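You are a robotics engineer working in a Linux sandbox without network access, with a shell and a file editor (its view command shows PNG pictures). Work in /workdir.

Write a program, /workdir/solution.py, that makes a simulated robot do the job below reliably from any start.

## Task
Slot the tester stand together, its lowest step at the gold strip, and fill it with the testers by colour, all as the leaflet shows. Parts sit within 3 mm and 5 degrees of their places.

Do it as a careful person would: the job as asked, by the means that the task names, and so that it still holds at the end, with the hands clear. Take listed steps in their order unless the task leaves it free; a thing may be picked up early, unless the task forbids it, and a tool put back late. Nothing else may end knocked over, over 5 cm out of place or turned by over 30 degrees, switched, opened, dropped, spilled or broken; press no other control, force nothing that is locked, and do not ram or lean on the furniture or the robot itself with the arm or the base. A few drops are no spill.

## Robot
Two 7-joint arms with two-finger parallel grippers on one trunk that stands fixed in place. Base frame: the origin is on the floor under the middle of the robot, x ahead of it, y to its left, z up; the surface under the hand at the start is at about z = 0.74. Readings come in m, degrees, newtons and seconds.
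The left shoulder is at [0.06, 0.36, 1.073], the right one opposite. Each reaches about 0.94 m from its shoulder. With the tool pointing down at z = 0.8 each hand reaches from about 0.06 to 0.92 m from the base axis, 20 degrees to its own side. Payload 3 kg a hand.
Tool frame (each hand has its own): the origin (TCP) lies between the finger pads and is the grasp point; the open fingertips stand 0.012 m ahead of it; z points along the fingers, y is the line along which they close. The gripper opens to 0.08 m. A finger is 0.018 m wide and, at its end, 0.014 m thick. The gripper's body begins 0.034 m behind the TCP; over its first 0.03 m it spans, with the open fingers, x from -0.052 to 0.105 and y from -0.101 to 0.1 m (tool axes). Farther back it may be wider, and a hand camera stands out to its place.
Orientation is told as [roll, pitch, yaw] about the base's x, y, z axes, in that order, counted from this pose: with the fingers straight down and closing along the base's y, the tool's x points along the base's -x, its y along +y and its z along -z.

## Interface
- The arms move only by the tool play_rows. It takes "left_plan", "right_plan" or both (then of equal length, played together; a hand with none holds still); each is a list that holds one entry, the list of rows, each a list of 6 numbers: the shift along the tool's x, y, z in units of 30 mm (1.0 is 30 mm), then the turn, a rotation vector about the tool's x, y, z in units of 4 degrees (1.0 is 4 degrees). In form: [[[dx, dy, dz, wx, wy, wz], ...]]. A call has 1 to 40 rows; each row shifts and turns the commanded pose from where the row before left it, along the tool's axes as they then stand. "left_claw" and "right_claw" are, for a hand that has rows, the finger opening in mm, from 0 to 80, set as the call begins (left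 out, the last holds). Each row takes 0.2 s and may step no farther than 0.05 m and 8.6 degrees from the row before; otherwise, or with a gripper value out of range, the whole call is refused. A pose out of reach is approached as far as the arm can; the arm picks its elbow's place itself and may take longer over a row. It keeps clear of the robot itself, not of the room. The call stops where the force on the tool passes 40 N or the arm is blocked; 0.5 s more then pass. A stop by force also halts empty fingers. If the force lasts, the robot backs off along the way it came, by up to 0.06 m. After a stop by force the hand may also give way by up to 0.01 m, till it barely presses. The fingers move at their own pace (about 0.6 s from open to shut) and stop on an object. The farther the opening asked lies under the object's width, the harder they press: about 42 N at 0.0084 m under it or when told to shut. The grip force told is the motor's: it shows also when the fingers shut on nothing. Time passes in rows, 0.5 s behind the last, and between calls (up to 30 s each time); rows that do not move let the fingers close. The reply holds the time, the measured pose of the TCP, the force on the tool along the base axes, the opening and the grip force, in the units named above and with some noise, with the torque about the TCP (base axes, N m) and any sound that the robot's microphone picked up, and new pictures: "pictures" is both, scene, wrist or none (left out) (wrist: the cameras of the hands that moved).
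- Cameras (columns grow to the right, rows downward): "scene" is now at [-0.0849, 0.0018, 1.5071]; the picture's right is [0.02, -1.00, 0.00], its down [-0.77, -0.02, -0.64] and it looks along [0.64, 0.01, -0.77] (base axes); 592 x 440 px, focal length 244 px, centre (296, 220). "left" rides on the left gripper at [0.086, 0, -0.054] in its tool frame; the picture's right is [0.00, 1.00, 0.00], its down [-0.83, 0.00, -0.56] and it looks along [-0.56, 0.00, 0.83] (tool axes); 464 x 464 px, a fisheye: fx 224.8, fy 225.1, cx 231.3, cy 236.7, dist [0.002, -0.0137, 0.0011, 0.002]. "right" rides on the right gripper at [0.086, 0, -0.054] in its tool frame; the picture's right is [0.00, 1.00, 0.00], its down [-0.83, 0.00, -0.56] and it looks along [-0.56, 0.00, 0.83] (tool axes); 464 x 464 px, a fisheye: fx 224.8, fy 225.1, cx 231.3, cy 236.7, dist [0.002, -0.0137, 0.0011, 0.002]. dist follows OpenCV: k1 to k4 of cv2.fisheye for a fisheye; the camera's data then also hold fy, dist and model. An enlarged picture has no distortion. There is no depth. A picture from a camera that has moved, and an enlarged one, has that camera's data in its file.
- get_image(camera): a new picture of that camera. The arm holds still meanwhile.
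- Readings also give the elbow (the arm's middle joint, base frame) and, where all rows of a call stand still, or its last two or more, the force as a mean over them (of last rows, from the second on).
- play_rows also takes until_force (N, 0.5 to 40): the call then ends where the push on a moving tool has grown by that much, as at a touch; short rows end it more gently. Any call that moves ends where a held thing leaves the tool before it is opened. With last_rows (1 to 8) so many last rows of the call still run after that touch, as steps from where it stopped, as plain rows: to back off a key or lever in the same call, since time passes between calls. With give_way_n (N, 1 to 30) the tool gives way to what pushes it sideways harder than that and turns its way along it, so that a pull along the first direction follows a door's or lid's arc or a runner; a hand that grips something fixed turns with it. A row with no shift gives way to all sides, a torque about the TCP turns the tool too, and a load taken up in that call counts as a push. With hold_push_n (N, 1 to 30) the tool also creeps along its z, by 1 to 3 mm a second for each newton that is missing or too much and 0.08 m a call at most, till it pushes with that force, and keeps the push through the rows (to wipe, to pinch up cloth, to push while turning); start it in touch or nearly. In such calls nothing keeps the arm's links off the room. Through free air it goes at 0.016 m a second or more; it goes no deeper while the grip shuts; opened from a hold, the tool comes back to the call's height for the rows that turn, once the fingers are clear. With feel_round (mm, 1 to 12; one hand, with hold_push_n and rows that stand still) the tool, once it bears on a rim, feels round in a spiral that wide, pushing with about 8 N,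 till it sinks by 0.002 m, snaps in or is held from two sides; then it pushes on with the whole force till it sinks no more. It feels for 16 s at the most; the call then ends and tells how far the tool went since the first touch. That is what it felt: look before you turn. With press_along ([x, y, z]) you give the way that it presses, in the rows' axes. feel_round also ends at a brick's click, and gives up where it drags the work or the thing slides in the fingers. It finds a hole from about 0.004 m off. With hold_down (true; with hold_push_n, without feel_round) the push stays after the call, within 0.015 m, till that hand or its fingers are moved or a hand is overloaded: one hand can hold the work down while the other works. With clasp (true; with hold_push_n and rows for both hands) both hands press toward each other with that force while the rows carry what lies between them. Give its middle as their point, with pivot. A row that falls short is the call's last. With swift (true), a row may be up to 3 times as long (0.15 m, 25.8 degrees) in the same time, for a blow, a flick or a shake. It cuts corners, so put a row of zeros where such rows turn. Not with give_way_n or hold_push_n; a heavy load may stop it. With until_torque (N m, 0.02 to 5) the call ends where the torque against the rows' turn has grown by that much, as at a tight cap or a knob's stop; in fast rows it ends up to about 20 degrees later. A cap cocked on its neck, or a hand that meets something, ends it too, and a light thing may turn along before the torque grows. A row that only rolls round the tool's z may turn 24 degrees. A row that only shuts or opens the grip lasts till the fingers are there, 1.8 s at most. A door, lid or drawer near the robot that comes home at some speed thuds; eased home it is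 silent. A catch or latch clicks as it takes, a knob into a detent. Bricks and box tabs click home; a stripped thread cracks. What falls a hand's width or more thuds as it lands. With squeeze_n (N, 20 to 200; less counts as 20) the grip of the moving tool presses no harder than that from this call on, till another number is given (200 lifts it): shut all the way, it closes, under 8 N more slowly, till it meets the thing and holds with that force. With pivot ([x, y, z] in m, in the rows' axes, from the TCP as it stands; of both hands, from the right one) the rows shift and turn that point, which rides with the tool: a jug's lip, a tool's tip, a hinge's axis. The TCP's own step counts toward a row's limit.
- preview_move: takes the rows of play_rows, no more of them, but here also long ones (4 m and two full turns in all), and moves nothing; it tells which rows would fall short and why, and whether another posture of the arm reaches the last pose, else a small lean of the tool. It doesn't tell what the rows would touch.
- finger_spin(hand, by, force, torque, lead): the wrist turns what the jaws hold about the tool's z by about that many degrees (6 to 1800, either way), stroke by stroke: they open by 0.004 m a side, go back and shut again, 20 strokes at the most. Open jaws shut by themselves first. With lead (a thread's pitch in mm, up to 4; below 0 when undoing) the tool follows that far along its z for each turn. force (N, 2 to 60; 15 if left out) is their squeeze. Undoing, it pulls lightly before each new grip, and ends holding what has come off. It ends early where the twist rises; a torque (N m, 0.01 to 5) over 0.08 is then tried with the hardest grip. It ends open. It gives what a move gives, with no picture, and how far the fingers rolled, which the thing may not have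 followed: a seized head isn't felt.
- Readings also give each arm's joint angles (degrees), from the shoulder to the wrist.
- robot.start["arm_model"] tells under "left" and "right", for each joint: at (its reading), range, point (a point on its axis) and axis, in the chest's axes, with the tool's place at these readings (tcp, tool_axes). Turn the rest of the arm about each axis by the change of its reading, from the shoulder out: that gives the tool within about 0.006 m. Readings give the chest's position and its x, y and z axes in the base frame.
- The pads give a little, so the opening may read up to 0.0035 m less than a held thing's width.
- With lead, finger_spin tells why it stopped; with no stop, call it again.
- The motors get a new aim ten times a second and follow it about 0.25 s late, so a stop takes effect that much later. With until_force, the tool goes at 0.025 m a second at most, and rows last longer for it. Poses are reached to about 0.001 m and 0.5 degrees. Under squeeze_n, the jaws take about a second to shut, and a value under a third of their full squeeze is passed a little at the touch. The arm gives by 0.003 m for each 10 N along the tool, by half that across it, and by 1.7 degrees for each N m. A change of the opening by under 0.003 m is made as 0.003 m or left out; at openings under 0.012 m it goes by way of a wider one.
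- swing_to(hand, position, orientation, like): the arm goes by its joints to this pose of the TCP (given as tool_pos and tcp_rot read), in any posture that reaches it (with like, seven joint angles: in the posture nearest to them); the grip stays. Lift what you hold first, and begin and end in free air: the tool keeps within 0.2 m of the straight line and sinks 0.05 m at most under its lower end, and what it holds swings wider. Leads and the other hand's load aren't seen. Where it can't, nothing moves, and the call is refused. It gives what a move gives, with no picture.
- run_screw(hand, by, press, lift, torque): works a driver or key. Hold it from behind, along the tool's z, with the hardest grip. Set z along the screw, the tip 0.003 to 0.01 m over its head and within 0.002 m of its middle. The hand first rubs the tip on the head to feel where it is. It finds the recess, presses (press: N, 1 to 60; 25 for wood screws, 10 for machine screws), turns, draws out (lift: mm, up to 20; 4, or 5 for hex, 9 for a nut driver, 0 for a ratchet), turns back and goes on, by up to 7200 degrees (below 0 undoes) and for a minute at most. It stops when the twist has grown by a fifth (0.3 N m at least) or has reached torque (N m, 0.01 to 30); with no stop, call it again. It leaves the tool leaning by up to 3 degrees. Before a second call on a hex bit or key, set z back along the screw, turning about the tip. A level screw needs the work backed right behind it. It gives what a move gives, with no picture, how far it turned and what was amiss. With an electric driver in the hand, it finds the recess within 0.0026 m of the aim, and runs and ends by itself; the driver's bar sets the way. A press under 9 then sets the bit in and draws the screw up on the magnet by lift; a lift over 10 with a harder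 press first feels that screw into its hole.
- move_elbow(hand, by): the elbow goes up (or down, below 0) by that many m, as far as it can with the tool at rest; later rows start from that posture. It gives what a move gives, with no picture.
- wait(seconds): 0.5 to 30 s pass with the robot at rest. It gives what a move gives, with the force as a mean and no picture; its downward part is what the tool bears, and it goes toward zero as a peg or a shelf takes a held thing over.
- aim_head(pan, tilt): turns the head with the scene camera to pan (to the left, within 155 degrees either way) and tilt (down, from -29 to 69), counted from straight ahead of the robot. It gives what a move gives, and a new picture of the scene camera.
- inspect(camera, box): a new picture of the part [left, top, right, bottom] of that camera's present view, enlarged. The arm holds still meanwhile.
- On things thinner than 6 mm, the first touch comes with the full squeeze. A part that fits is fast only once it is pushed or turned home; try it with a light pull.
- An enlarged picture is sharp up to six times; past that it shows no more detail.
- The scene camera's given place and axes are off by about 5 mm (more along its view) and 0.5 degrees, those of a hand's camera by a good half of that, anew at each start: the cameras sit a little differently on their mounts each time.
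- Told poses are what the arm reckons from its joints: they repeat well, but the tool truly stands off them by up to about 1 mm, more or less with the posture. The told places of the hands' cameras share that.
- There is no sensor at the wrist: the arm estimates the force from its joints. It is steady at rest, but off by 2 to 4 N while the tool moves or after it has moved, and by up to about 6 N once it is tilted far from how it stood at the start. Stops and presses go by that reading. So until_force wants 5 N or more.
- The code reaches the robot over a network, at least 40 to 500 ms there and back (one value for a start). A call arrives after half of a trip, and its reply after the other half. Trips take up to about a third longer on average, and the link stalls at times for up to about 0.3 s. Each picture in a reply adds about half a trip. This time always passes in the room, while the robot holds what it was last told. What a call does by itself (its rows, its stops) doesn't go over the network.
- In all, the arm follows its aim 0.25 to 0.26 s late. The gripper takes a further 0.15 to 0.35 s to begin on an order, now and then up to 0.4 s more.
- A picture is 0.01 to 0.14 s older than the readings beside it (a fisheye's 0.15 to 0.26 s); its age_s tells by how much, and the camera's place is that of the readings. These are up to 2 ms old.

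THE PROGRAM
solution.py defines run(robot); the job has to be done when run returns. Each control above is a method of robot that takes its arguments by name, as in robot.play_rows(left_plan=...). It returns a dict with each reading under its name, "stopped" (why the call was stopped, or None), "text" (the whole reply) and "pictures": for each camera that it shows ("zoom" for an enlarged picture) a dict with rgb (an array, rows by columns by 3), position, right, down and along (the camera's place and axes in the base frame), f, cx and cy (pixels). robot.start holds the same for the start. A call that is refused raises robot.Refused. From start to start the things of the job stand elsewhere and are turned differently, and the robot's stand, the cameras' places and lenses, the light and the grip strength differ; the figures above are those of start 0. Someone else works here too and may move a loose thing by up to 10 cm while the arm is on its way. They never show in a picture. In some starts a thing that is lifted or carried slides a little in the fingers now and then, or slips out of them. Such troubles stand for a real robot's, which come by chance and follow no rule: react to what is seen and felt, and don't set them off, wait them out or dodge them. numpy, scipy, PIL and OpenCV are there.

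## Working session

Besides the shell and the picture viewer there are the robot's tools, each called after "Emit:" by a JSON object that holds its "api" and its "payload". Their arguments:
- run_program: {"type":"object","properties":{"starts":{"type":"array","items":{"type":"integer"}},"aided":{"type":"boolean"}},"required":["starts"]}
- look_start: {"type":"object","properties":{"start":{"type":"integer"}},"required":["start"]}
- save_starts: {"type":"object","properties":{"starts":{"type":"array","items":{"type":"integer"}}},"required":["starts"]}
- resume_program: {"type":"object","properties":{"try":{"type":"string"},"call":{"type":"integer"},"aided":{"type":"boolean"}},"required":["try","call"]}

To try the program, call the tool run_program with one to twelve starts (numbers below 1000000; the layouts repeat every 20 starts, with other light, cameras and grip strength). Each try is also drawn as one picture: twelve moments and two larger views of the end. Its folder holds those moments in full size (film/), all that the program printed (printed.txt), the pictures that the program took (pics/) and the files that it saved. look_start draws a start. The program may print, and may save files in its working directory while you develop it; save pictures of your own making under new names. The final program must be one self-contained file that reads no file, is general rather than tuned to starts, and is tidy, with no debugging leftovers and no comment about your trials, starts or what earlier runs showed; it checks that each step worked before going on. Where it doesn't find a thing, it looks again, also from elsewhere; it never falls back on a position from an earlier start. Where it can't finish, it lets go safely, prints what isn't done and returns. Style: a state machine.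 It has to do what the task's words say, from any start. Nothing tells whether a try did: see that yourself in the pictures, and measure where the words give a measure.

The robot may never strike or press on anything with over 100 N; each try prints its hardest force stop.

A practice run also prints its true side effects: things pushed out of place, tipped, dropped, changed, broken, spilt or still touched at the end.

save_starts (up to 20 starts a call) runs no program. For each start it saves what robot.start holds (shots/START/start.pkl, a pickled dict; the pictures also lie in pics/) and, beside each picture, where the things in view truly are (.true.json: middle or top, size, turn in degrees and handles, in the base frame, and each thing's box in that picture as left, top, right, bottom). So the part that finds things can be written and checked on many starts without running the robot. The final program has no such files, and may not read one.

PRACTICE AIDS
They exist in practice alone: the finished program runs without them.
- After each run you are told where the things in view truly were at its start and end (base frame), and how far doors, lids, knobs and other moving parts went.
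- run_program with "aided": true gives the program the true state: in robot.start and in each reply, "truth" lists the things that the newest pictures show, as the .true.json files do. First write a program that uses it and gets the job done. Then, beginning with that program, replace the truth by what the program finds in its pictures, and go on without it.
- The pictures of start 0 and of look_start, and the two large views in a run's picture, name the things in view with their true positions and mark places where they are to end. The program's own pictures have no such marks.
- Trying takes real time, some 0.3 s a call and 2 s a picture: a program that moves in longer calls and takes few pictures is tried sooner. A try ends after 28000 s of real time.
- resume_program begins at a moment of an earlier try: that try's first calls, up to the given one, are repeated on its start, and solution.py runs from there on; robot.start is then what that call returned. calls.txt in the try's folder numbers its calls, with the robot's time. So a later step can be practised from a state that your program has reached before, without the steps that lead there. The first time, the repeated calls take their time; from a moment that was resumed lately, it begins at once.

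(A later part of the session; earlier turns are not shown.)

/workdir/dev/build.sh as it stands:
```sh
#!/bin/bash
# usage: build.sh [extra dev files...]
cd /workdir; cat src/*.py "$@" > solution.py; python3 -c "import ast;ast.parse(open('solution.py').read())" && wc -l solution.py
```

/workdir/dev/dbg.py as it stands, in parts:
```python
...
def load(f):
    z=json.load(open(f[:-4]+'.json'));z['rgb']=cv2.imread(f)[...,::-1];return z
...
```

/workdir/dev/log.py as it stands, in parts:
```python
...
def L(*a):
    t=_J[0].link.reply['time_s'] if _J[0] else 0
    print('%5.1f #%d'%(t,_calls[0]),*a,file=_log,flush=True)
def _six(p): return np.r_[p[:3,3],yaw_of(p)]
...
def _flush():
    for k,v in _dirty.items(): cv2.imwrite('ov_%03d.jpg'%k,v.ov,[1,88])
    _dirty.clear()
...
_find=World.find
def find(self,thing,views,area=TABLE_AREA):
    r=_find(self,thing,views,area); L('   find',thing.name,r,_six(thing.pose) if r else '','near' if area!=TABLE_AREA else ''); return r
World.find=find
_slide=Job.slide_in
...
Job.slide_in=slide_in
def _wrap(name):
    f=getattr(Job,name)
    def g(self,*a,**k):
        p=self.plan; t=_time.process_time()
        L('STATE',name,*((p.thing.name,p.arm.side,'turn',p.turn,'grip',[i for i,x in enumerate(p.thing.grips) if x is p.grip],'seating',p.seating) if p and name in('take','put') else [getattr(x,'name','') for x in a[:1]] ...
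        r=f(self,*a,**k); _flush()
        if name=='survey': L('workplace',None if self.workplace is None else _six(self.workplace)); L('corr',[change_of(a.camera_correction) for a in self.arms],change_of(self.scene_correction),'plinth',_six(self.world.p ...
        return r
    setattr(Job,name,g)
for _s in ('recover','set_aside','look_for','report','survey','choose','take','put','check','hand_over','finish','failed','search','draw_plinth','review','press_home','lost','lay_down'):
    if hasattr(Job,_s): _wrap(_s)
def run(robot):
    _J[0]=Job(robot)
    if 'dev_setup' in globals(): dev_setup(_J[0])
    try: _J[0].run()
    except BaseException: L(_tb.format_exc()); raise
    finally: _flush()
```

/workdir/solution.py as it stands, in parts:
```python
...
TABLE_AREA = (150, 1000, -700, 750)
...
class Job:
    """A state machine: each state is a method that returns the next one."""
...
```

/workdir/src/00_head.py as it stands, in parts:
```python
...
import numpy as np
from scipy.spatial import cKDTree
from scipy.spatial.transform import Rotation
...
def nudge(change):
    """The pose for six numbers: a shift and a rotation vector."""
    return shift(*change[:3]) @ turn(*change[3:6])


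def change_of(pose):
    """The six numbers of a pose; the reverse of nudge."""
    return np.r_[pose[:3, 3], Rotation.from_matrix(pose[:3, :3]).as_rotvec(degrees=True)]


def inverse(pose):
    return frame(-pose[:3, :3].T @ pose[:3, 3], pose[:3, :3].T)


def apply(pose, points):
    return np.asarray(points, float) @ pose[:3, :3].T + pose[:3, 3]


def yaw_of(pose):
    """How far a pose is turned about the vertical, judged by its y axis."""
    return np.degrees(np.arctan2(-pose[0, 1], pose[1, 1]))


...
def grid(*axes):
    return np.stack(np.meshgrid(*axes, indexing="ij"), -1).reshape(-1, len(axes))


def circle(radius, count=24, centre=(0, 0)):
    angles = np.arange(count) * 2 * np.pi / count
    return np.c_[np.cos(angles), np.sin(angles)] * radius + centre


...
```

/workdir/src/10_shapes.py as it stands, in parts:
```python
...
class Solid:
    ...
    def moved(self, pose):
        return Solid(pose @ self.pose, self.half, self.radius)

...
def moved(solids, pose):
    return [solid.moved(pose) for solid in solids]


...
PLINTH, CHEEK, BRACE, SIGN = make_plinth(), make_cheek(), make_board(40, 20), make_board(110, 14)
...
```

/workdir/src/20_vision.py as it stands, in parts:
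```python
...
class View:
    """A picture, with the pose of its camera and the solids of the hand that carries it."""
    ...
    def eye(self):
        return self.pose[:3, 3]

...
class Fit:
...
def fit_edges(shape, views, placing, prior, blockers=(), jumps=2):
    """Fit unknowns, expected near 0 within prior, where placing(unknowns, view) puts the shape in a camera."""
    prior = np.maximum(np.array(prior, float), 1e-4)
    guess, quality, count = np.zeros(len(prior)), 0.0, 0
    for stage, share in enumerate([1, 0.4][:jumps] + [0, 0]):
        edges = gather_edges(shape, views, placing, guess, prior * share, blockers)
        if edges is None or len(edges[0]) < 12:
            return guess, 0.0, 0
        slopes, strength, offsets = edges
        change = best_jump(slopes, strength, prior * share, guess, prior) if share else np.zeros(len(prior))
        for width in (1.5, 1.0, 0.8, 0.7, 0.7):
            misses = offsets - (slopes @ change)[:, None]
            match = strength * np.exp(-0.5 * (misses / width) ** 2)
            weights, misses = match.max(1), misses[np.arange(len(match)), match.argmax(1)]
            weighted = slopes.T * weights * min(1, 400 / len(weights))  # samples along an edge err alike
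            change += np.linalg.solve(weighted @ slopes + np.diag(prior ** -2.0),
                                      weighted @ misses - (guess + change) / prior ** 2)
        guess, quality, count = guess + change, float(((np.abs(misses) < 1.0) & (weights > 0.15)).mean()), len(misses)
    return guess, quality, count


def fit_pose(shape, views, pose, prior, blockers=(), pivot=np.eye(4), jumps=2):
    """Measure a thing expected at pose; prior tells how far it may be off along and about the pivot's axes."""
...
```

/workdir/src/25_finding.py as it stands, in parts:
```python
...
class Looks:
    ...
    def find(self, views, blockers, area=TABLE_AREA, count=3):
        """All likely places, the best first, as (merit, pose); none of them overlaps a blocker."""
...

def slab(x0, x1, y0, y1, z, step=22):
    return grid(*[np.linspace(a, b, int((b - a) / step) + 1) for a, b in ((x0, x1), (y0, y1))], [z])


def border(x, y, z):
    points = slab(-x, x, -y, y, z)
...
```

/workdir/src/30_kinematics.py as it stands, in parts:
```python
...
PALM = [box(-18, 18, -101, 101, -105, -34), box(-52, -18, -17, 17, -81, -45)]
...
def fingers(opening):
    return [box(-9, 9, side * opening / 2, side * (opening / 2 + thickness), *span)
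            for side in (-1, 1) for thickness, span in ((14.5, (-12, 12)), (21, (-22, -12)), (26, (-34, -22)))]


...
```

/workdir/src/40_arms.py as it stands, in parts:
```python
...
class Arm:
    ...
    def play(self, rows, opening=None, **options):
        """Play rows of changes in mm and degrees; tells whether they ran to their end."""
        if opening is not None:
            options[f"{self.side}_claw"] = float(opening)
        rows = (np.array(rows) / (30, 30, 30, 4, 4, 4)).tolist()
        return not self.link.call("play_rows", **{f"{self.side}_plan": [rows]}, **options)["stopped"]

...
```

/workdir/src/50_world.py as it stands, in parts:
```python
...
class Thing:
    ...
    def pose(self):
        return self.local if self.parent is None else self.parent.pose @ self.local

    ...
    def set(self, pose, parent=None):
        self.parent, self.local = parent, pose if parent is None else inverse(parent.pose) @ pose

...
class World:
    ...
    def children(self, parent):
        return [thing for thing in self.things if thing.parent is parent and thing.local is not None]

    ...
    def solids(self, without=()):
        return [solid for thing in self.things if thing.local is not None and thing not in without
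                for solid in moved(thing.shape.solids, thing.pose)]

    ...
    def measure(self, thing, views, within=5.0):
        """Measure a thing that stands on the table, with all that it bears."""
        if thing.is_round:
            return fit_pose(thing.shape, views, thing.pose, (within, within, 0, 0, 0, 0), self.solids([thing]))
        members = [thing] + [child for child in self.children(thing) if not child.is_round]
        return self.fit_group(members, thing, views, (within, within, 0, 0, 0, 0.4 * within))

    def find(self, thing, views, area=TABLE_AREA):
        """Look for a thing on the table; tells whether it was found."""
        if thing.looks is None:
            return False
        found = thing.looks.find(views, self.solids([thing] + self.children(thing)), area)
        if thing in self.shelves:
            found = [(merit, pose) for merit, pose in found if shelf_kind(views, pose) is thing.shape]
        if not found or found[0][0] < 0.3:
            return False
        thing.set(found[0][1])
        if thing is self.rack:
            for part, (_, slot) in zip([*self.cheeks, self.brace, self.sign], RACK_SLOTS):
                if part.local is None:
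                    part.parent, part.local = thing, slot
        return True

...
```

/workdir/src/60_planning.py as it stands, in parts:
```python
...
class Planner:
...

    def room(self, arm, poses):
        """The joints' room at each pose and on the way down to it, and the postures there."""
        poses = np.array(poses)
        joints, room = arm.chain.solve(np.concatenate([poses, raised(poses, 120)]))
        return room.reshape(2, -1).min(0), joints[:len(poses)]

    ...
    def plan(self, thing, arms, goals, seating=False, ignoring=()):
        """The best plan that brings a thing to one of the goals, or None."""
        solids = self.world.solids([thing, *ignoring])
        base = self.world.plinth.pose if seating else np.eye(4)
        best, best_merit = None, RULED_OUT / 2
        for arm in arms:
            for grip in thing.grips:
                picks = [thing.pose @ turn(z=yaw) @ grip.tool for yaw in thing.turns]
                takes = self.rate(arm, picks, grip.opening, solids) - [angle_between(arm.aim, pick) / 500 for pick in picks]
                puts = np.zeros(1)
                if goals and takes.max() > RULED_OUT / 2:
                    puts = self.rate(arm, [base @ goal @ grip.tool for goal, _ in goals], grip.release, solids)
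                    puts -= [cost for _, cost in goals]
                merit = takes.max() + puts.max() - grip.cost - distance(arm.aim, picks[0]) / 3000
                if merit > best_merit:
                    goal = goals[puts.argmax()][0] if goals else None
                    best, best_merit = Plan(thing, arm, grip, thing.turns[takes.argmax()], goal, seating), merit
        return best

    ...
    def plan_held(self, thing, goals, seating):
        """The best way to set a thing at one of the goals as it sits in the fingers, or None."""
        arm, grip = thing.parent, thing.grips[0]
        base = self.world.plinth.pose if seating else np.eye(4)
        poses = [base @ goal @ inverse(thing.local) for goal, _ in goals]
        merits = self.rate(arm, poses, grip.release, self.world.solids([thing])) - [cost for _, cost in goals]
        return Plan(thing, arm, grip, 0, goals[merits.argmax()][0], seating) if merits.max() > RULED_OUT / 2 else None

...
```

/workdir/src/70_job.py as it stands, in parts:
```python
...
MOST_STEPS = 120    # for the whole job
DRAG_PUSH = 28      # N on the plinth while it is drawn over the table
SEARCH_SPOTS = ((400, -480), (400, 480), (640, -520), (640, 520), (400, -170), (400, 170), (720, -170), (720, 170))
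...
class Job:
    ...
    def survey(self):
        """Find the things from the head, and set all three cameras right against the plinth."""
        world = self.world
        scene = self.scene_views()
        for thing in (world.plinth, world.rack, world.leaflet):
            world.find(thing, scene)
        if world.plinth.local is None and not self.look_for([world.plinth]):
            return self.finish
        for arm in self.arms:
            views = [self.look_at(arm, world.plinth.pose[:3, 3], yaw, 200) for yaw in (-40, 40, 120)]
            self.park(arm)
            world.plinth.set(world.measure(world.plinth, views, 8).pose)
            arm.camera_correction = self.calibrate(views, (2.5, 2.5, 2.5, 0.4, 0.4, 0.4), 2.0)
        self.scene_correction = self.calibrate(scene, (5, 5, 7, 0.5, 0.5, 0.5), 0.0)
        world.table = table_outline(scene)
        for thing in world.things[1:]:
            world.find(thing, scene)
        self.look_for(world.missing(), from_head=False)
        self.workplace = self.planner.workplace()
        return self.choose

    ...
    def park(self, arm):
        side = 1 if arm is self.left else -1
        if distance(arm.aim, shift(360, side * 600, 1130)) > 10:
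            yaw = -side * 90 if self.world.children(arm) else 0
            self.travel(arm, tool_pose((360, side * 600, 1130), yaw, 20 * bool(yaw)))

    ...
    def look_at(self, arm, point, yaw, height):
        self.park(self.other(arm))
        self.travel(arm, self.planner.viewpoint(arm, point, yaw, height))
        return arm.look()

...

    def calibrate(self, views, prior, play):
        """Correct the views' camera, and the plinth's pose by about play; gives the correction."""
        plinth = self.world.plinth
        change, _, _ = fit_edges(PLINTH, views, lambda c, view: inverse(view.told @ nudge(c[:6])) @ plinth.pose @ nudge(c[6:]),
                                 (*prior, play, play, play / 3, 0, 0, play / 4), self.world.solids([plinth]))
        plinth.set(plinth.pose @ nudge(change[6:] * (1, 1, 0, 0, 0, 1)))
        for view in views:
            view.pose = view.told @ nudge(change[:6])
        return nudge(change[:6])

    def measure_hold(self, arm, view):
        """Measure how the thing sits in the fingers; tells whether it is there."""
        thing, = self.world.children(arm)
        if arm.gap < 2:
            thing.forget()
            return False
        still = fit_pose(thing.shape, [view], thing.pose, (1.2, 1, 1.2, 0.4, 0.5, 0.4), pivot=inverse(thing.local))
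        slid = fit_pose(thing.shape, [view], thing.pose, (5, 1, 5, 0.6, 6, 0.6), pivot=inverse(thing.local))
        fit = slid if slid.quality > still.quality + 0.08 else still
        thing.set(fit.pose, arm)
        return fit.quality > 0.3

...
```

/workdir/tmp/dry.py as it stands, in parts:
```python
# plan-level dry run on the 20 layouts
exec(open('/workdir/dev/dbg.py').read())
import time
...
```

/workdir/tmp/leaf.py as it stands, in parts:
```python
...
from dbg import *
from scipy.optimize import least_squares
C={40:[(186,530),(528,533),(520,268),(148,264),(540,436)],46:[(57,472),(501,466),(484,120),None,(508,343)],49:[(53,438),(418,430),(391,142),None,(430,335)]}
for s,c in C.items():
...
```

View /workdir/tmp/m.jpg

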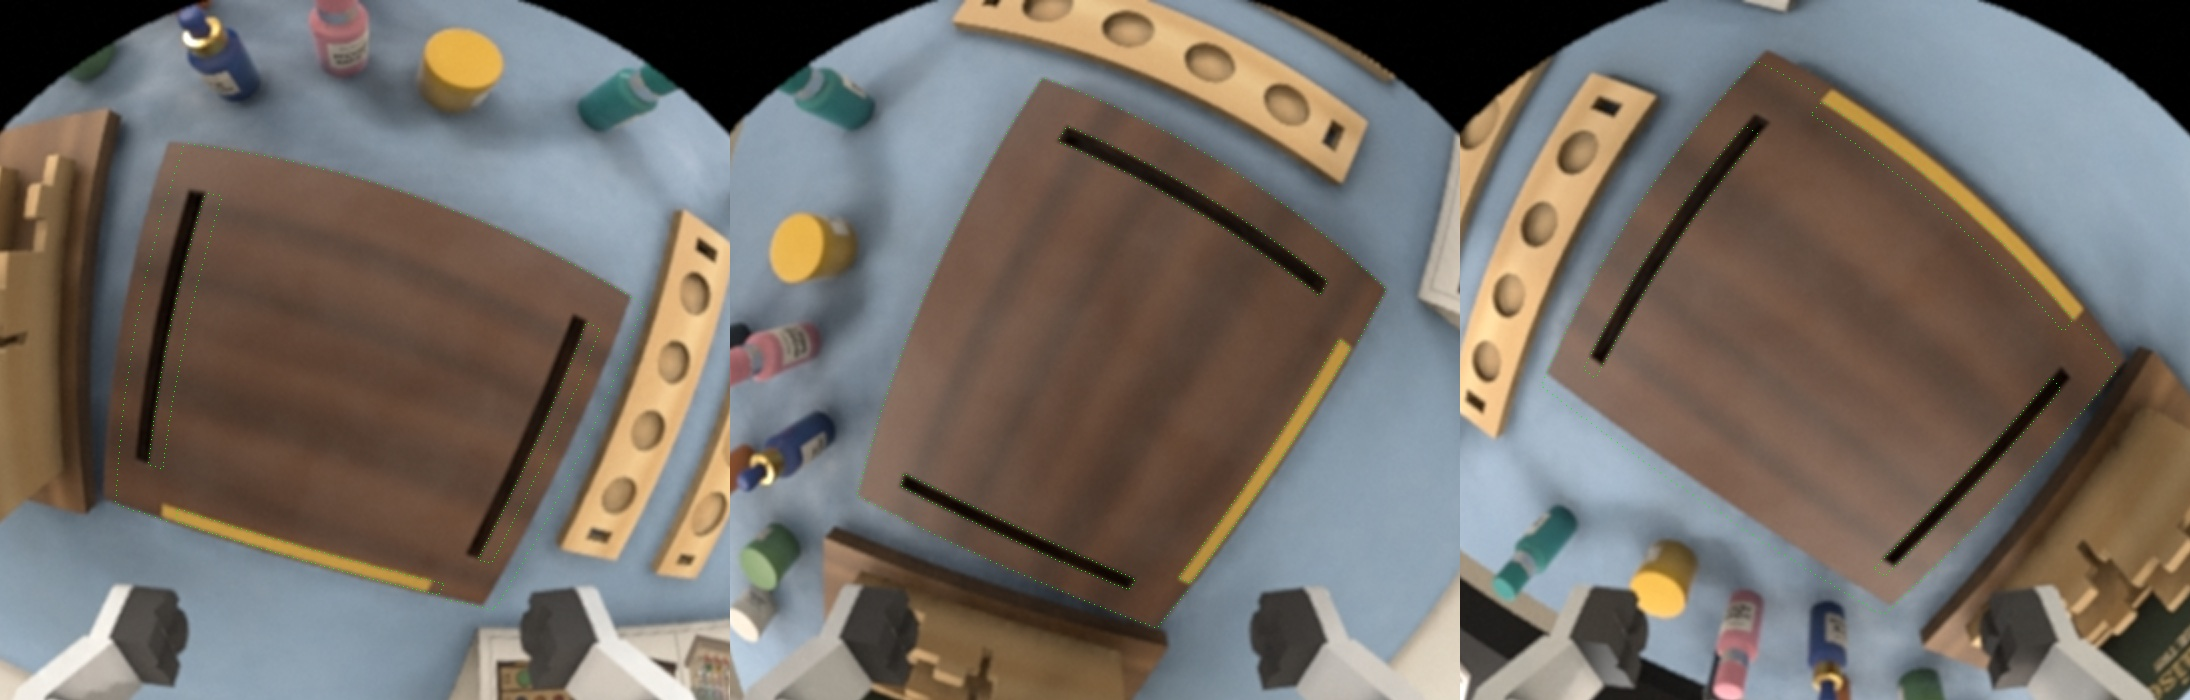

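```bash
cd /workdir && python3 - <<'EOF'
def sub(path, old, new, count=1):
    s=open(path).read(); assert old in s, (path, old); open(path,'w').write(s.replace(old,new,count))
s=open('src/20_vision.py').read()
s+='''

def fit_camera(shots, plinth, camera_prior, play, blockers):
    """Correct a camera by its shots of the plinth, each a list of views from one place; the plinth may be off by play.

    Sets the views right, and gives the camera's correction and the plinth's fit.
    """
    def placing(change, view):
        return inverse(view.told @ nudge(change[:6])) @ plinth @ nudge(change[6:])

    def misses(change):
        return np.r_[np.ravel([apply(placing(change, shot[0]), corners) - there for shot, there in zip(shots, seen)]),
                     change / prior]

    prior = np.array([*camera_prior, play, play, 0.5, 1e-3, 1e-3, play / 4])
    corners, views = slab(-135, 135, -112, 112, 0, 200), sum(shots, [])
    seen = [apply(inverse(shot[0].pose) @ fit_pose(PLINTH, shot, plinth, (10, 10, 5, 0.4, 0.4, 1.5), blockers, jumps=3).pose,
                  corners) for shot in shots]
    rough = least_squares(misses, np.zeros(12), x_scale=prior).x
    fine, quality, count = fit_edges(PLINTH, views, lambda change, view: placing(rough + change, view), prior, blockers, jumps=0)
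    change = rough + fine
    for view in views:
        view.pose = view.told @ nudge(change[:6])
    return nudge(change[:6]), Fit(plinth @ nudge(change[6:] * (1, 1, 0, 0, 0, 1)), quality, count)
'''
s=s.replace("enumerate([1, 0.4][:jumps] + [0, 0])","enumerate([1, 1, 0.4][:jumps] if jumps > 2 else [1, 0.4][:jumps] + [0, 0])") if False else s
s=s.replace("for stage, share in enumerate([1, 0.4][:jumps] + [0, 0]):","for share in [1, 0.4, 0.4][:jumps] + [0, 0]:")
open('src/20_vision.py','w').write(s)
sub('src/00_head.py','from scipy.spatial import cKDTree','from scipy.optimize import least_squares\nfrom scipy.spatial import cKDTree')
sub('src/25_finding.py','''def slab(x0, x1, y0, y1, z, step=22):
    return grid(*[np.linspace(a, b, int((b - a) / step) + 1) for a, b in ((x0, x1), (y0, y1))], [z])


''','')
sub('src/00_head.py','''def circle(''','''def slab(x0, x1, y0, y1, z, step=22):
    return grid(*[np.linspace(a, b, int((b - a) / step) + 1) for a, b in ((x0, x1), (y0, y1))], [z])


def circle(''')
s=open('src/70_job.py').read()
a=s.index('    def calibrate(self'); b=s.index('    def measure_hold')
s=s[:a]+'''    def calibrate(self, arm):
        """Set a hand's camera right by looking at the plinth from three sides."""
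        plinth = self.world.plinth
        for height in (200, 230, 180):
            shots = [[self.look_at(arm, plinth.pose[:3, 3], yaw, height)] for yaw in (-40, 40, 120)]
            correction, fit = fit_camera(shots, plinth.pose, (4, 4, 4, 0.4, 0.4, 0.4), 8, self.world.solids([plinth]))
            if fit.quality > 0.85:
                arm.camera_correction = correction
                plinth.set(fit.pose)
                return
            self.world.find(plinth, shots[-1])

'''+s[b:]
s=s.replace('''            views = [self.look_at(arm, world.plinth.pose[:3, 3], yaw, 200) for yaw in (-40, 40, 120)]
            self.park(arm)
            world.plinth.set(world.measure(world.plinth, views, 8).pose)
            arm.camera_correction = self.calibrate(views, (2.5, 2.5, 2.5, 0.4, 0.4, 0.4), 2.0)
        self.scene_correction = self.calibrate(scene, (5, 5, 7, 0.5, 0.5, 0.5), 0.0)
''','''            self.calibrate(arm)
        self.scene_correction, _ = fit_camera([scene], world.plinth.pose, (5, 5, 7, 0.5, 0.5, 0.5), 0.3, world.solids([world.plinth]))
''').replace('DRAG_PUSH = 28 ','DRAG_PUSH = 22 ')
open('src/70_job.py','w').write(s)
sub('src/60_planning.py','''        solids = self.world.solids([thing, *ignoring])
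        base =''','''        solids = self.world.solids([thing, *ignoring, *self.held()])
        base =''')
sub('src/60_planning.py','''    def room(self, arm, poses):''','''    def held(self):
        return [thing for arm in self.arms for thing in self.world.children(arm)]

    def room(self, arm, poses):''')
sub('src/60_planning.py','''grip.release, self.world.solids([thing])) - [cost''','''grip.release, self.world.solids(self.held())) - [cost''')
sub('src/50_world.py','''        if thing.looks is None:
            return False
''','''        if thing.looks is None:
            return thing.local is not None
''')
EOF
cat > tmp/cal.py <<'EOF'
exec(open('/workdir/dev/dbg.py').read())
import time
np.set_printoptions(precision=2,suppress=True,linewidth=200)
for d in sys.argv[1:]:
  for side in('left','right'):
    fs=sorted(glob.glob(d+f'/pics/0[0-3]*_{side}.png'))[1:4]
    sts=sorted(glob.glob(d+'/st_*.pkl')); S0=pickle.load(open(sts[0],'rb')); sts=sts[:3] if side=='left' else sts[3:6]
    S=[pickle.load(open(f,'rb')) for f in sts]
    views=[View(load(f),np.eye(4),moved(fingers(s['tools'][side][1])+PALM,s['tools'][side][0])) for f,s in zip(fs,S)]
    P0=S0['things'][0][1]; t=time.time()
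    c,f=fit_camera([[v] for v in views],P0,(4,4,4,.4,.4,.4),8,[]); print(d[-7:],side[0],P0[:2,3],change_of(c),f.pose[:2,3],'%.2f %.2f'%(yaw_of(f.pose),f.quality),'%.1fs'%(time.time()-t))
  sc=[View(load(f)) for f in sorted(glob.glob(d+'/pics/00*_zoom.png'))[:2]]
  c,f=fit_camera([sc],f.pose,(5,5,7,.5,.5,.5),.3,[]); print('   scene',change_of(c),'%.2f'%f.quality)
EOF
python3 tmp/cal.py runs/012_start6* runs/011_start4*
```

```text
start60 l [580.08 -22.08] [-1.27  0.33 -1.7  -0.2  -0.33 -0.12] [588.22 -24.29] -7.21 0.97 0.6s
start60 r [580.08 -22.08] [-2.01  1.63  3.12  0.02 -0.09 -0.02] [588.85 -25.9 ] -7.41 0.97 0.6s
   scene [ 2.72 -1.35 -4.71  0.32  0.05  0.01] 0.89
start61 l [727.42 114.67] [ 1.05  1.14 -2.04 -0.13 -0.05 -0.03] [722.11 112.14] -92.00 1.00 0.6s
start61 r [727.42 114.67] [ 0.28 -0.19  1.31 -0.02  0.11 -0.18] [721.58 112.58] -91.87 0.98 0.6s
   scene [-1.83  7.87 -3.68  0.19  0.21 -0.04] 0.99
start62 l [588.    14.69] [-0.27 -2.42  5.88 -0.08  0.21  0.11] [590.83  15.4 ] -101.37 0.99 0.6s
start62 r [588.    14.69] [ 2.87 -0.71  3.04  0.17  0.07 -0.01] [590.79  15.75] -101.52 0.99 0.6s
   scene [-5.99  1.76 -4.34  0.23  0.28  0.17] 0.95
start63 l [591.64  57.72] [ 3.43  4.26  6.2   0.   -0.07 -0.06] [607.54  53.45] 82.44 0.99 0.6s
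start63 r [591.64  57.72] [-1.36 -0.92  2.37 -0.36  0.11  0.08] [606.9   53.65] 82.16 0.99 0.6s
   scene [ 0.42 -6.54 -9.59  0.17  0.14 -0.21] 0.97
start42 l [588.03   7.72] [-0.08  0.18 -0.81  0.26  0.12  0.07] [590.59  15.25] -101.61 0.98 0.6s
start42 r [588.03   7.72] [ 0.97  0.61  1.98 -0.25  0.21  0.11] [591.73  15.67] -101.46 0.98 0.6s
   scene [-4.37  3.25 -6.78  0.4  -0.18 -0.43] 0.98
start44 l [589.58 -80.56] [-0.92 -0.44 -3.01 -0.25  0.02  0.04] [592.98 -70.96] -85.98 1.00 0.6s
start44 r [589.58 -80.56] [ 3.2  -0.78 -1.12 -0.14 -0.1  -0.05] [591.53 -71.88] -86.29 1.00 0.6s
   scene [-0.43  4.46 -5.73  0.37 -0.48 -0.03] 0.98
```

```bash
cd /workdir && tail -3 runs/012_start60/calls.txt | cut -c1-200; python3 - <<'EOF'
def sub(path, old, new, count=1):
    s=open(path).read(); assert old in s, (path, old); open(path,'w').write(s.replace(old,new,count))
sub('dev/log.py',"""        r=f(self,*a,**k); _flush()""","""        if name=='choose': _save(self)
        r=f(self,*a,**k); _flush()""")
sub('dev/log.py',"""def _wrap(name):""","""def _pname(p): return getattr(p,'name',getattr(p,'side',None))
def _save(J):
    st={'things':{t.name:(t.local,_pname(t.parent),t.failures) for t in J.world.things},'corr':[a.camera_correction for a in J.arms],
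        'aim':[a.aim for a in J.arms],'scene':J.scene_correction,'table':J.world.table,'workplace':J.workplace,'calls':_calls[0],
        'start':{k:J.link.robot.start[k] for k in('arm_model','chest position','chest axes')}}
    _pickle.dump(st,open('job_%03d.pkl'%_calls[0],'wb'))
def _restore(robot,st):
    robot.start.update(st['start']); J=Job(robot); P={_pname(x):x for x in J.world.things+J.arms}; P[None]=None
    for n,(l,p,f) in st['things'].items(): P[n].local,P[n].parent,P[n].failures=l,P[p],0
    for a,c,m in zip(J.arms,st['corr'],st['aim']): a.camera_correction,a.aim=c,m
    J.scene_correction,J.world.table,J.workplace=st['scene'],st['table'],st['workplace']; _calls[0]=st['calls']
    J.survey=J.choose
    return J
def _wrap(name):""")
sub('dev/log.py',"""    _J[0]=Job(robot)
""","""    _J[0]=_restore(robot,_pickle.loads(RESUME)) if 'RESUME' in globals() else Job(robot)
""")
sub('dev/log.py',"""for _s in ('recover',""","""_fc=fit_camera
def fit_camera(*a):
    c,f=_fc(*a); L('   camera',change_of(c),_six(f.pose),'q %.2f'%f.quality); return c,f
for _s in ('recover',""")
sub('dev/log.py',"""; L('corr',[change_of(a.camera_correction) for a in self.arms],change_of(self.scene_correction),'plinth',_six(self.world.plinth.pose))""","")
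sub('dev/log.py',"""    r=_find(self,thing,views,area); L(""","""    r=_find(self,thing,views,area)
    if thing.looks is not None: L(""")
sub('dev/log.py',"""'near' if area!=TABLE_AREA else ''); return r""","""'near' if area!=TABLE_AREA else '')
    return r""")
EOF
cat > dev/resume.sh <<'EOF'
#!/bin/bash
# usage: resume.sh runs/NNN_startS CALL [extra dev files]  -> builds a solution.py that goes on from that 'choose'
cd /workdir; python3 -c "import sys;print('RESUME=%r'%open('$1/job_%03d.pkl'%$2,'rb').read())" > tmp/resume_state.py; shift; shift; dev/build.sh dev/log.py tmp/resume_state.py "$@"
EOF
chmod +x dev/resume.sh; dev/build.sh dev/log.py
```

```text
59 125.4 s play_rows
60 132.0 s play_rows
61 134.7 s swing_to
1711 solution.py
```

Emit:
{"api": "run_program", "payload": {"starts": [60,61,62,63]}}

```text
start 60: the program ran to its end; ended at 565 s after 232 calls; force stops 0; side effects: tester mist pink is still touched; picture: runs/013_start60/film.png
truly, at the start (base frame, m): stand plinth middle [0.588, -0.025, 0.753], turned -7.0 degrees; stepped cheek middle [0.635, -0.192, 0.82], turned 0.0 degrees; stepped cheek middle [0.635, -0.242, 0.82], turned 0.0 degrees; cross brace middle [0.634, -0.292, 0.766], turned 0.0 degrees; header sign middle [0.634, -0.342, 0.801], turned 0.0 degrees; tester pot middle [0.379, -0.222, 0.76], turned 20.0 degrees; tester pot middle [0.343, 0.102, 0.76], turned 78.0 degrees; tester pot middle [0.343, -0.374, 0.76], turned -153.0 degrees; pot shelf middle [0.561, 0.3, 0.746], turned 3.0 degrees; tester dropper middle [0.481, 0.5, 0.784], turned 134.0 degrees; tester dropper middle [0.405, -0.32, 0.784], turned -160.0 degrees; tester dropper middle [0.408, 0.093, 0.784], turned 99.0 degrees; tester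 dropper middle [0.409, -0.04, 0.784], turned -175.0 degrees; bottle shelf middle [0.566, 0.216, 0.746], turned 0.0 degrees; tester spray middle [0.394, 0.018, 0.784], turned -60.0 degrees; tester spray middle [0.588, -0.447, 0.784], turned 37.0 degrees
truly, at the end (base frame, m): stand plinth middle [0.588, -0.025, 0.753], turned -7.0 degrees; stepped cheek middle [0.482, -0.006, 0.826], turned 83.0 degrees; stepped cheek middle [0.696, -0.033, 0.826], turned 83.0 degrees; cross brace middle [0.59, -0.014, 0.797], turned -7.0 degrees; header sign middle [0.6, 0.067, 0.92], turned 173.0 degrees; tester pot middle [0.379, -0.222, 0.76], turned 20.0 degrees; tester pot middle [0.343, 0.102, 0.76], turned 78.0 degrees; tester pot middle [0.343, -0.374, 0.76], turned -153.0 degrees; pot shelf middle [0.58, -0.092, 0.792], turned -7.0 degrees; tester dropper middle [0.481, 0.5, 0.784], turned 134.0 degrees; tester dropper middle [0.405, -0.32, 0.784], turned -160.0 degrees; tester dropper middle [0.408, 0.093, 0.784], turned 99.0 degrees; tester dropper middle [0.409, -0.04, 0.784], turned -175.0 degrees; bottle shelf middle [0.595, 0.024, 0.856], turned -7.0 degrees; tester spray middle [0.36, -0.596, 1.105], turned 10.0 degrees; tester spray middle [0.588, -0.447, 0.784], turned 37.0 degrees
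Not done: pink spray, purple spray, teal spray, black spray, brown dropper, red dropper, orange dropper, blue dropper, white pot, yellow pot, green pot

start 61: the program ran to its end; ended at 358 s after 180 calls; force stops 21, the hardest at 40 N; side effects: none; picture: runs/013_start61/film.png
truly, at the start (base frame, m): stand plinth middle [0.722, 0.112, 0.753], turned -92.0 degrees; stepped cheek middle [0.706, -0.13, 0.82], turned 16.0 degrees; stepped cheek middle [0.719, -0.178, 0.82], turned 16.0 degrees; cross brace middle [0.733, -0.226, 0.766], turned 16.0 degrees; header sign middle [0.747, -0.274, 0.801], turned 16.0 degrees; tester pot middle [0.528, 0.037, 0.76], turned -57.0 degrees; tester pot middle [0.433, 0.261, 0.76], turned 125.0 degrees; tester pot middle [0.461, -0.334, 0.76], turned -69.0 degrees; pot shelf middle [0.695, 0.416, 0.746], turned 1.0 degrees; tester dropper middle [0.779, 0.581, 0.784], turned -26.0 degrees; tester dropper middle [0.5, -0.138, 0.784], turned -74.0 degrees; tester dropper middle [0.473, -0.027, 0.784], turned -34.0 degrees; tester dropper middle [0.423, 0.359, 0.784], turned 79.0 degrees; bottle shelf middle [0.691, 0.311, 0.746], turned 2.0 degrees; tester spray middle [0.615, 0.581, 0.784], turned 174.0 degrees; tester spray middle [0.441, -0.208, 0.784], turned -9.0 degrees
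truly, at the end (base frame, m): stand plinth middle [0.698, 0.101, 0.753], turned -92.0 degrees; stepped cheek middle [0.706, -0.13, 0.82], turned 16.0 degrees; stepped cheek middle [0.719, -0.178, 0.82], turned 16.0 degrees; cross brace middle [0.733, -0.226, 0.766], turned 16.0 degrees; header sign middle [0.747, -0.274, 0.801], turned 16.0 degrees; tester pot middle [0.445, 0.1, 0.76], turned -147.0 degrees; tester pot middle [0.433, 0.261, 0.76], turned 125.0 degrees; tester pot middle [0.461, -0.334, 0.76], turned -69.0 degrees; pot shelf middle [0.695, 0.416, 0.746], turned 1.0 degrees; tester dropper middle [0.779, 0.581, 0.784], turned -26.0 degrees; tester dropper middle [0.5, -0.138, 0.784], turned -74.0 degrees; tester dropper middle [0.473, -0.027, 0.784], turned -34.0 degrees; tester dropper middle [0.423, 0.359, 0.784], turned 79.0 degrees; bottle shelf middle [0.691, 0.311, 0.746], turned 2.0 degrees; tester spray middle [0.615, 0.581, 0.784], turned 174.0 degrees; tester spray middle [0.441, -0.208, 0.784], turned -9.0 degrees
Not done: left cheek, right cheek, cross brace, pot shelf, middle shelf, top shelf, header sign, pink spray, purple spray, teal spray, black spray, brown dropper, red dropper, orange dropper, blue dropper, white pot, yellow pot, green pot

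start 62: the program ran to its end; ended at 996 s after 462 calls; force stops 0; side effects: tester dropper brown is still touched; picture: runs/013_start62/film.png
truly, at the start (base frame, m): stand plinth middle [0.591, 0.016, 0.753], turned -101.0 degrees; stepped cheek middle [0.59, -0.181, 0.82], turned 2.0 degrees; stepped cheek middle [0.592, -0.231, 0.82], turned 2.0 degrees; cross brace middle [0.594, -0.281, 0.766], turned 2.0 degrees; header sign middle [0.596, -0.331, 0.801], turned 2.0 degrees; tester pot middle [0.433, -0.407, 0.76], turned -12.0 degrees; tester pot middle [0.34, 0.242, 0.76], turned -74.0 degrees; tester pot middle [0.373, -0.21, 0.76], turned 105.0 degrees; pot shelf middle [0.589, 0.322, 0.746], turned -1.0 degrees; tester dropper middle [0.413, 0.209, 0.784], turned -92.0 degrees; tester dropper middle [0.642, -0.395, 0.784], turned -61.0 degrees; tester dropper middle [0.346, -0.117, 0.784], turned 28.0 degrees; tester dropper middle [0.413, -0.121, 0.784], turned 5.0 degrees; bottle shelf middle [0.589, 0.222, 0.746], turned 2.0 degrees; tester spray middle [0.41, -0.046, 0.784], turned -177.0 degrees; tester spray middle [0.513, -0.436, 0.784], turned -116.0 degrees
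truly, at the end (base frame, m): stand plinth middle [0.591, 0.016, 0.753], turned -101.0 degrees; stepped cheek middle [0.617, 0.121, 0.826], turned -11.0 degrees; stepped cheek middle [0.574, -0.091, 0.826], turned -11.0 degrees; cross brace middle [0.601, 0.014, 0.797], turned -101.0 degrees; header sign middle [0.681, -0.002, 0.92], turned 79.0 degrees; tester pot middle [0.433, -0.407, 0.76], turned -12.0 degrees; tester pot middle [0.34, 0.242, 0.76], turned -74.0 degrees; tester pot middle [0.373, -0.21, 0.76], turned 105.0 degrees; pot shelf middle [0.525, 0.03, 0.792], turned 79.0 degrees; tester dropper middle [0.36, -0.599, 1.105], turned -5.0 degrees; tester dropper middle [0.642, -0.395, 0.784], turned -61.0 degrees; tester dropper middle [0.346, -0.117, 0.784], turned 28.0 degrees; tester dropper middle [0.413, -0.121, 0.784], turned 5.0 degrees; bottle shelf middle [0.638, 0.007, 0.856], turned 78.0 degrees; tester spray middle [0.653, 0.08, 0.898], turned 37.0 degrees; tester spray middle [0.643, 0.031, 0.898], turned 170.0 degrees
Not done: brown dropper, red dropper, orange dropper, blue dropper, white pot, yellow pot, green pot

start 63: the program ran to its end; ended at 635 s after 318 calls; force stops 0; side effects: tester dropper red is still touched; picture: runs/013_start63/film.png
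truly, at the start (base frame, m): stand plinth middle [0.606, 0.054, 0.753], turned 82.0 degrees; stepped cheek middle [0.585, -0.135, 0.82], turned 0.0 degrees; stepped cheek middle [0.585, -0.185, 0.82], turned 0.0 degrees; cross brace middle [0.585, -0.235, 0.766], turned 0.0 degrees; header sign middle [0.585, -0.285, 0.801], turned 0.0 degrees; tester pot middle [0.366, -0.243, 0.76], turned 164.0 degrees; tester pot middle [0.414, 0.079, 0.76], turned 178.0 degrees; tester pot middle [0.397, -0.157, 0.76], turned -120.0 degrees; pot shelf middle [0.578, 0.356, 0.746], turned -2.0 degrees; tester dropper middle [0.402, 0.309, 0.784], turned -134.0 degrees; tester dropper middle [0.412, -0.337, 0.784], turned -33.0 degrees; tester dropper middle [0.361, -0.091, 0.784], turned -93.0 degrees; tester dropper middle [0.431, -0.042, 0.784], turned 69.0 degrees; bottle shelf middle [0.566, 0.257, 0.746], turned -4.0 degrees; tester spray middle [0.409, 0.016, 0.784], turned 133.0 degrees; tester spray middle [0.624, -0.36, 0.784], turned -44.0 degrees
truly, at the end (base frame, m): stand plinth middle [0.607, 0.054, 0.753], turned 82.0 degrees; stepped cheek middle [0.588, -0.052, 0.826], turned 172.0 degrees; stepped cheek middle [0.616, 0.162, 0.826], turned 172.0 degrees; cross brace middle [0.597, 0.055, 0.797], turned -98.0 degrees; header sign middle [0.516, 0.066, 0.92], turned 82.0 degrees; tester pot middle [0.366, -0.243, 0.76], turned 164.0 degrees; tester pot middle [0.414, 0.079, 0.76], turned 178.0 degrees; tester pot middle [0.397, -0.157, 0.76], turned -120.0 degrees; pot shelf middle [0.675, 0.045, 0.792], turned -98.0 degrees; tester dropper middle [0.607, -0.021, 0.866], turned -125.0 degrees; tester dropper middle [0.361, -0.605, 1.104], turned -116.0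 degrees; tester dropper middle [0.361, -0.091, 0.784], turned -93.0 degrees; tester dropper middle [0.431, -0.042, 0.784], turned 69.0 degrees; bottle shelf middle [0.617, 0.053, 0.824], turned -98.0 degrees; tester spray middle [0.549, -0.013, 0.898], turned -70.0 degrees; tester spray middle [0.556, 0.036, 0.898], turned -25.0 degrees
Not done: red dropper, orange dropper, blue dropper, white pot, yellow pot, green pot
```

```bash
cd /workdir && for s in 60 62 63; do echo == $s; grep -E "SLIDE" runs/013_start$s/log.txt | awk '{$2="";$3="";print}' | cut -c1-100 | sed 's/end-home//; s/fails /f/' | head -42; done; sed -n '/STATE draw/,$p' runs/013_start61/log.txt | head -24 | cut -c1-210
```

```text
== 60
77.6   left cheek r True  [ 0. -0.6 1.1] miss 1.2 f0
106.5   right cheek r True  [0.3 1.3 0.1] miss 2.0 f0
173.8   cross brace r True  [ 0.3 0. -0.7] miss 1.4 f0
229.7   pot shelf l True  [ 0.5 -0.2 0.3] miss 1.7 f0
262.6   middle shelf l True  [ 0.7 -0.1 0. ] miss 0.9 f0
293.6   top shelf l True  [ 0.4 -0.2 0.2] miss 1.0 f0
316.8   header sign r True  [-0.3 0.6 -0.2] miss 2.1 f0
347.8   pink spray r False  [-0.1 -0.1 2.4] miss 18.6 f0
374.9   pink spray r False  [-0. -2.6 19.2] miss 18.9 f1
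405.4   pink spray r False  [ 1.8 -1. 18.8] miss 18.7 f2
435.7   pink spray r False  [ 1.4 0.8 19.6] miss 19.0 f3
465.8   pink spray r False  [ 0.4 -2.9 18.4] miss 18.9 f4
495.9   pink spray r False  [ 2.6 -0.6 19.5] miss 18.8 f5
525.6   pink spray r False  [ 4.2 -1.7 26.2] miss -1.0 f6
557.1   pink spray r False  [-1.8 4.1 18.7] miss -1.0 f7
== 62
73.5   left cheek l True  [ 0.1 -0.2 1.1] miss 0.6 f0
99.6   right cheek l True  [ 0.8 -0.4 0.6] miss 2.2 f0
152.6   cross brace l False  [ 0.5 0.5 -0.9] miss -1.0 f0
166.2   cross brace l False  [ 0.4 -0.5 -0.3] miss -1.0 f1
178.5   cross brace l False  [ 0.1 1.1 37.5] miss 38.5 f2
191.6   cross brace l False  [-0. -0.8 -0.3] miss -1.0 f3
204.7   cross brace l False  [-0. -0.7 16.2] miss 18.2 f4
218.3   cross brace l True  [-0.9 0.6 -0.1] miss 1.6 f5
245.9   pot shelf l True  [ 0.1 -0.2 0.7] miss 1.0 f0
275.3   middle shelf l True  [ 0.3 -0.1 0.3] miss 0.9 f0
305.2   top shelf l True  [-0.3 -0.2 0.1] miss 1.4 f0
325.1   header sign r False  [ 0.1 -0.5 12.3] miss 23.7 f0
337.6   header sign r False  [ 0.1 -0.5 -1.2] miss 3.5 f1
349.9   header sign r True  [-0.5 -0.7 -0.2] miss 1.4 f2
396.9   pink spray r False  [-0.6 -3.1 4.4] miss 4.1 f0
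412.1   pink spray r False  [-2. 1. 4.9] miss 9.0 f1
441.5   pink spray r False  [ 0.7 -0. 3.7] miss 7.5 f2
456.1   pink spray r False  [0.1 0.8 4.3] miss 8.3 f3
485.7   pink spray r True  [0.9 1.3 3.8] miss 1.8 f4
519.0   purple spray r False  [ 0.1 -0.4 2.3] miss 6.5 f0
532.4   purple spray r True  [-0. 0.1 0.9] miss -1.0 f1
556.4   purple spray r True  [0. 0.1 1.5] miss 1.7 f1
589.8   teal spray l False  [ 0.2 -0.1 2.2] miss 6.3 f0
605.6   teal spray l True  [-0.2 -0.6 0.9] miss -1.0 f1
633.8   teal spray l False  [ 0. -0. 1.5] miss 6.4 f1
649.6   teal spray l True  [ 1.2 -0.2 1. ] miss -1.0 f2
678.0   teal spray l True  [-1. -0.8 1.8] miss 2.5 f2
713.9   black spray r False  [ 0.6 -0.1 1.3] miss 7.0 f0
726.3   black spray r False  [ 0.6 -0.2 2. ] miss 7.0 f1
738.6   black spray r True  [-0.6 -0.2 2.2] miss 1.9 f2
783.9   brown dropper r False  [ 2.5 0.1 17.1] miss 17.4 f0
813.0   brown dropper r False  [ 0.3 3.7 18. ] miss 17.4 f1
841.9   brown dropper r False  [-1.5 4.1 17.1] miss 17.3 f2
870.7   brown dropper r False  [ 0.2 -2.2 17.2] miss 17.2 f3
899.8   brown dropper r False  [ 0.1 5.4 17.2] miss 17.1 f4
928.6   brown dropper r False  [-2.5 -1.1 16.9] miss 16.9 f5
957.3   brown dropper r False  [-4.1 0.2 16.7] miss 24.7 f6
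986.0   brown dropper r False  [ 2.5 -1.8 15.2] miss 14.5 f7
== 63
71.1   left cheek l True  [-0.1 -0.2 1.9] miss 2.7 f0
103.3   right cheek l True  [-0.2 0.1 2.1] miss 2.7 f0
153.5   cross brace l True  [ 0.3 0.3 -0.4] miss 0.7 f0
178.4   pot shelf l True  [-0. -0.1 0.2] miss 0.7 f0
203.9   middle shelf l True  [ 0.6 -0.4 0.5] miss 1.3 f0
239.5   top shelf l False  [ 1.1 -0.5 11.1] miss 12.1 f2
250.1   top shelf l True  [-0.6 -0.3 0.5] miss 1.3 f3
268.1   header sign r True  [-0.2 0.3 -0.3] miss 0.7 f0
298.9   pink spray r True  [0. 0.1 2.3] miss 2.9 f0
325.3   purple spray r True  [-0.3 0.1 2.3] miss 2.6 f0
353.6   teal spray r True  [0.5 0.6 2.1] miss 2.7 f0
381.4   black spray r True  [-0.1 -0.5 1.9] miss 2.8 f0
418.4   brown dropper r False  [-0.4 -0.3 -2.6] miss 5.5 f0
429.3   brown dropper r True  [-0.4 0.5 2. ] miss 2.3 f1
464.2   red dropper r False  [-3.8 0.4 0. ] miss 6.8 f0
475.4   red dropper r False  [0. 0.2 1.4] miss 7.0 f1
503.6   red dropper r False  [0.5 2.8 5.4] miss 5.7 f2
531.1   red dropper r False  [-4.1 -0.4 5.9] miss 5.3 f3
559.4   red dropper r False  [-1. -3.6 6.1] miss 7.4 f4
587.6   red dropper r False  [-1.1 3.6 5.5] miss 5.4 f5
615.9   red dropper r False  [-1.3 -0.5 6.9] miss 6.9 f6
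627.2   red dropper r False  [-2.3 0.8 -0.9] miss 5.4 f7
 86.8 #33 STATE draw_plinth
 90.1 #34     swing r 0  [ 588.1 -336.6 1010.7] [-12.5  -8.5  -4.6] F [0.1 0.7 0. ] gap 47.3  
 92.7 #35     swing r 0  [ 359.7 -599.7 1130.4] [-0.3 -0.1 -0.1] F [ 2.1  0.8 -1. ] gap 47.3  
 96.0 #36     swing l 0  [721.3 112.1 888. ] [  0.1   0.  -91.8] F [ 0.  -0.5  0.2] gap 80.0  
 97.6 #37     play_ l 3 {'left_claw': 80.0} [721.5 112.7 888.4] [  0.1  -0.1 -91.7] F [-0.6 -0.8 -0.2] gap 80.0  
 97.6 #37    LOOK left 37
 97.6 #37       fit group1 pr 5.0 d [ 0.3  0.5  0.   0.  -0.  -0.3] q 0.99 538
 99.9 #38     play_ l 4  [721.7 112.3 793. ] [ -0.1   0.  -92.2] F [ 0.3 -0.8  0.4] gap 80.0  
102.0 #39     play_ l 1 {'until_force': 8} [721.8 112.3 778.2] [  0.    0.  -92.2] F [-0.9 -0.5  1. ] gap 80.0 STOP the force on the tool changed by as much as was asked 
103.5 #40     play_ l 3 {'hold_push_n': 22} [721.9 112.3 778.1] [  0.    0.  -92.2] F [-11.2   3.7  22.5] gap 80.0  
105.2 #41     play_ l 8 {'hold_push_n': 22} [714.7 111.2 778.1] [ -0.1   0.  -92.2] F [ 0.  -1.4  1.2] gap 80.0 STOP the force on the tool passed its limit at 40 N (the readings are from after the stop) stops s
105.2 #41 STATE recover
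105.2 #41 STATE choose
105.2 #41 STATE draw_plinth
107.0 #42     play_ l 1  [714.6 111.6 802. ] [  0.    0.  -92.2] F [-0.8 -1.4 -0.3] gap 80.0  stops so far: 1, the hardest at 40 N
108.4 #43     swing l 0  [722.  112.  888.4] [  0.   -0.1 -92.2] F [-0.8 -1.3 -0.5] gap 80.0  stops so far: 1, the hardest at 40 N
110.0 #44     play_ l 3 {'left_claw': 80.0} [722.5 112.2 888.1] [  0.    0.  -92.2] F [-0.9 -1.2 -0.4] gap 80.0  stops so far: 1, the hardest at 40 N
110.0 #44    LOOK left 44
110.0 #44       fit group1 pr 5.0 d [-0.3 -0.   0.   0.  -0.  -0. ] q 0.99 538
112.2 #45     play_ l 4  [722.5 112.4 793.9] [  0.    0.  -92.2] F [-1.  -2.2 -0.4] gap 80.0  stops so far: 1, the hardest at 40 N
114.3 #46     play_ l 1 {'until_force': 8} [722.6 112.4 778.2] [  0.    0.  -92.2] F [-0.5 -1.6  0.6] gap 80.0 STOP the force on the tool changed by as much as was asked stops so far: 1, the hardest at 40 N
115.9 #47     play_ l 3 {'hold_push_n': 22} [722.7 112.4 778.1] [  0.    0.  -92.2] F [-8.3  2.3 22. ] gap 80.0  stops so far: 1, the hardest at 40 N
117.5 #48     play_ l 8 {'hold_push_n': 22} [718.9 111.7 778. ] [ -0.1   0.  -92.2] F [-0.7 -1.5  0.8] gap 80.0 STOP the force on the tool passed its limit at 40 N (the readings are from after the stop) stops s
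117.5 #48 STATE recover
```

```bash
cd /workdir && sed -n '/STATE draw/,$p' runs/012_start61/log.txt | sed -n 6,11p | cut -c1-150; grep -n "hold_push" runs/013_start61/log.txt | cut -c1-130 | sed -n 5,16p; grep -il "hold_push\|drag" runs/00*/printed.txt; grep -i -A14 "drag" runs/007_start0/printed.txt | cut -c1-200 | head -30
```

```text
103.7 #40    LOOK left 40
103.7 #40       fit group1 pr 5.0 d [ 0.4  0.5  0.   0.   0.  -0.1] q 0.99 536
105.9 #41     play_ l 4  [721.7 112.4 793.9] [  0.2   0.1 -92. ] F [-1.  -0.6  0.1] gap 80.0  
107.9 #42     play_ l 1 {'until_force': 8} [721.7 112.2 778. ] [  0.    0.1 -92. ] F [-1.2 -0.1  2. ] gap 80.0 STOP the force on the tool changed by a
109.5 #43     play_ l 3 {'hold_push_n': 28} [725.1 111.7 778.2] [  0.    0.  -92.1] F [-9.6  4.2 26.6] gap 80.0  
112.3 #44     play_ l 8 {'hold_push_n': 28} [675.1  95.6 778.4] [ -0.2   0.  -92. ] F [-1.1 -2.4  0.2] gap 80.0 STOP the force on the tool passed its 
119:128.1 #54     play_ l 3 {'hold_push_n': 22} [723.2 112.2 778.1] [  0.    0.  -92.2] F [-10.    4.2  23. ] gap 79.8  stops so f
120:129.8 #55     play_ l 8 {'hold_push_n': 22} [717.1 111.  778.4] [ -0.1   0.  -92.2] F [-0.4 -0.7 -0.5] gap 80.0 STOP the force
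131:140.7 #61     play_ l 3 {'hold_push_n': 22} [722.7 112.7 778. ] [  0.    0.  -92.2] F [-8.4  2.9 21.8] gap 80.0  stops so far:
132:142.3 #62     play_ l 8 {'hold_push_n': 22} [716.  111.1 778.2] [ -0.1   0.  -92.3] F [-1.4 -0.9  0.6] gap 79.8 STOP the force
143:153.2 #68     play_ l 3 {'hold_push_n': 22} [722.6 112.7 778.1] [  0.    0.  -92.2] F [-11.2   3.5  22.3] gap 80.0  stops so f
144:154.7 #69     play_ l 8 {'hold_push_n': 22} [719.9 112.1 778.1] [ -0.1   0.  -92.3] F [-0.7 -1.4  0.5] gap 80.0 STOP the force
155:165.4 #75     play_ l 3 {'hold_push_n': 22} [722.5 112.7 778.1] [  0.    0.  -92.2] F [-11.1   3.6  21.1] gap 80.0  stops so f
156:166.9 #76     play_ l 8 {'hold_push_n': 22} [718.7 111.6 778.1] [ -0.1   0.  -92.2] F [ 0.  -1.6  0.4] gap 80.0 STOP the force
167:177.5 #82     play_ l 3 {'hold_push_n': 22} [722.8 112.3 777.9] [  0.    0.  -92.2] F [-9.2  3.8 22.7] gap 79.8  stops so far:
168:179.0 #83     play_ l 8 {'hold_push_n': 22} [718.2 112.2 778.2] [ -0.1   0.  -92.3] F [-0.9  0.   1.5] gap 80.0 STOP the force
179:189.7 #89     play_ l 3 {'hold_push_n': 22} [722.6 112.1 778. ] [  0.    0.  -92.2] F [-8.4  2.  22. ] gap 79.8  stops so far:
180:191.4 #90     play_ l 8 {'hold_push_n': 22} [715.8 110.6 778.3] [  0.    0.  -92.2] F [-0.2 -1.9  0.1] gap 80.0 STOP the force
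```

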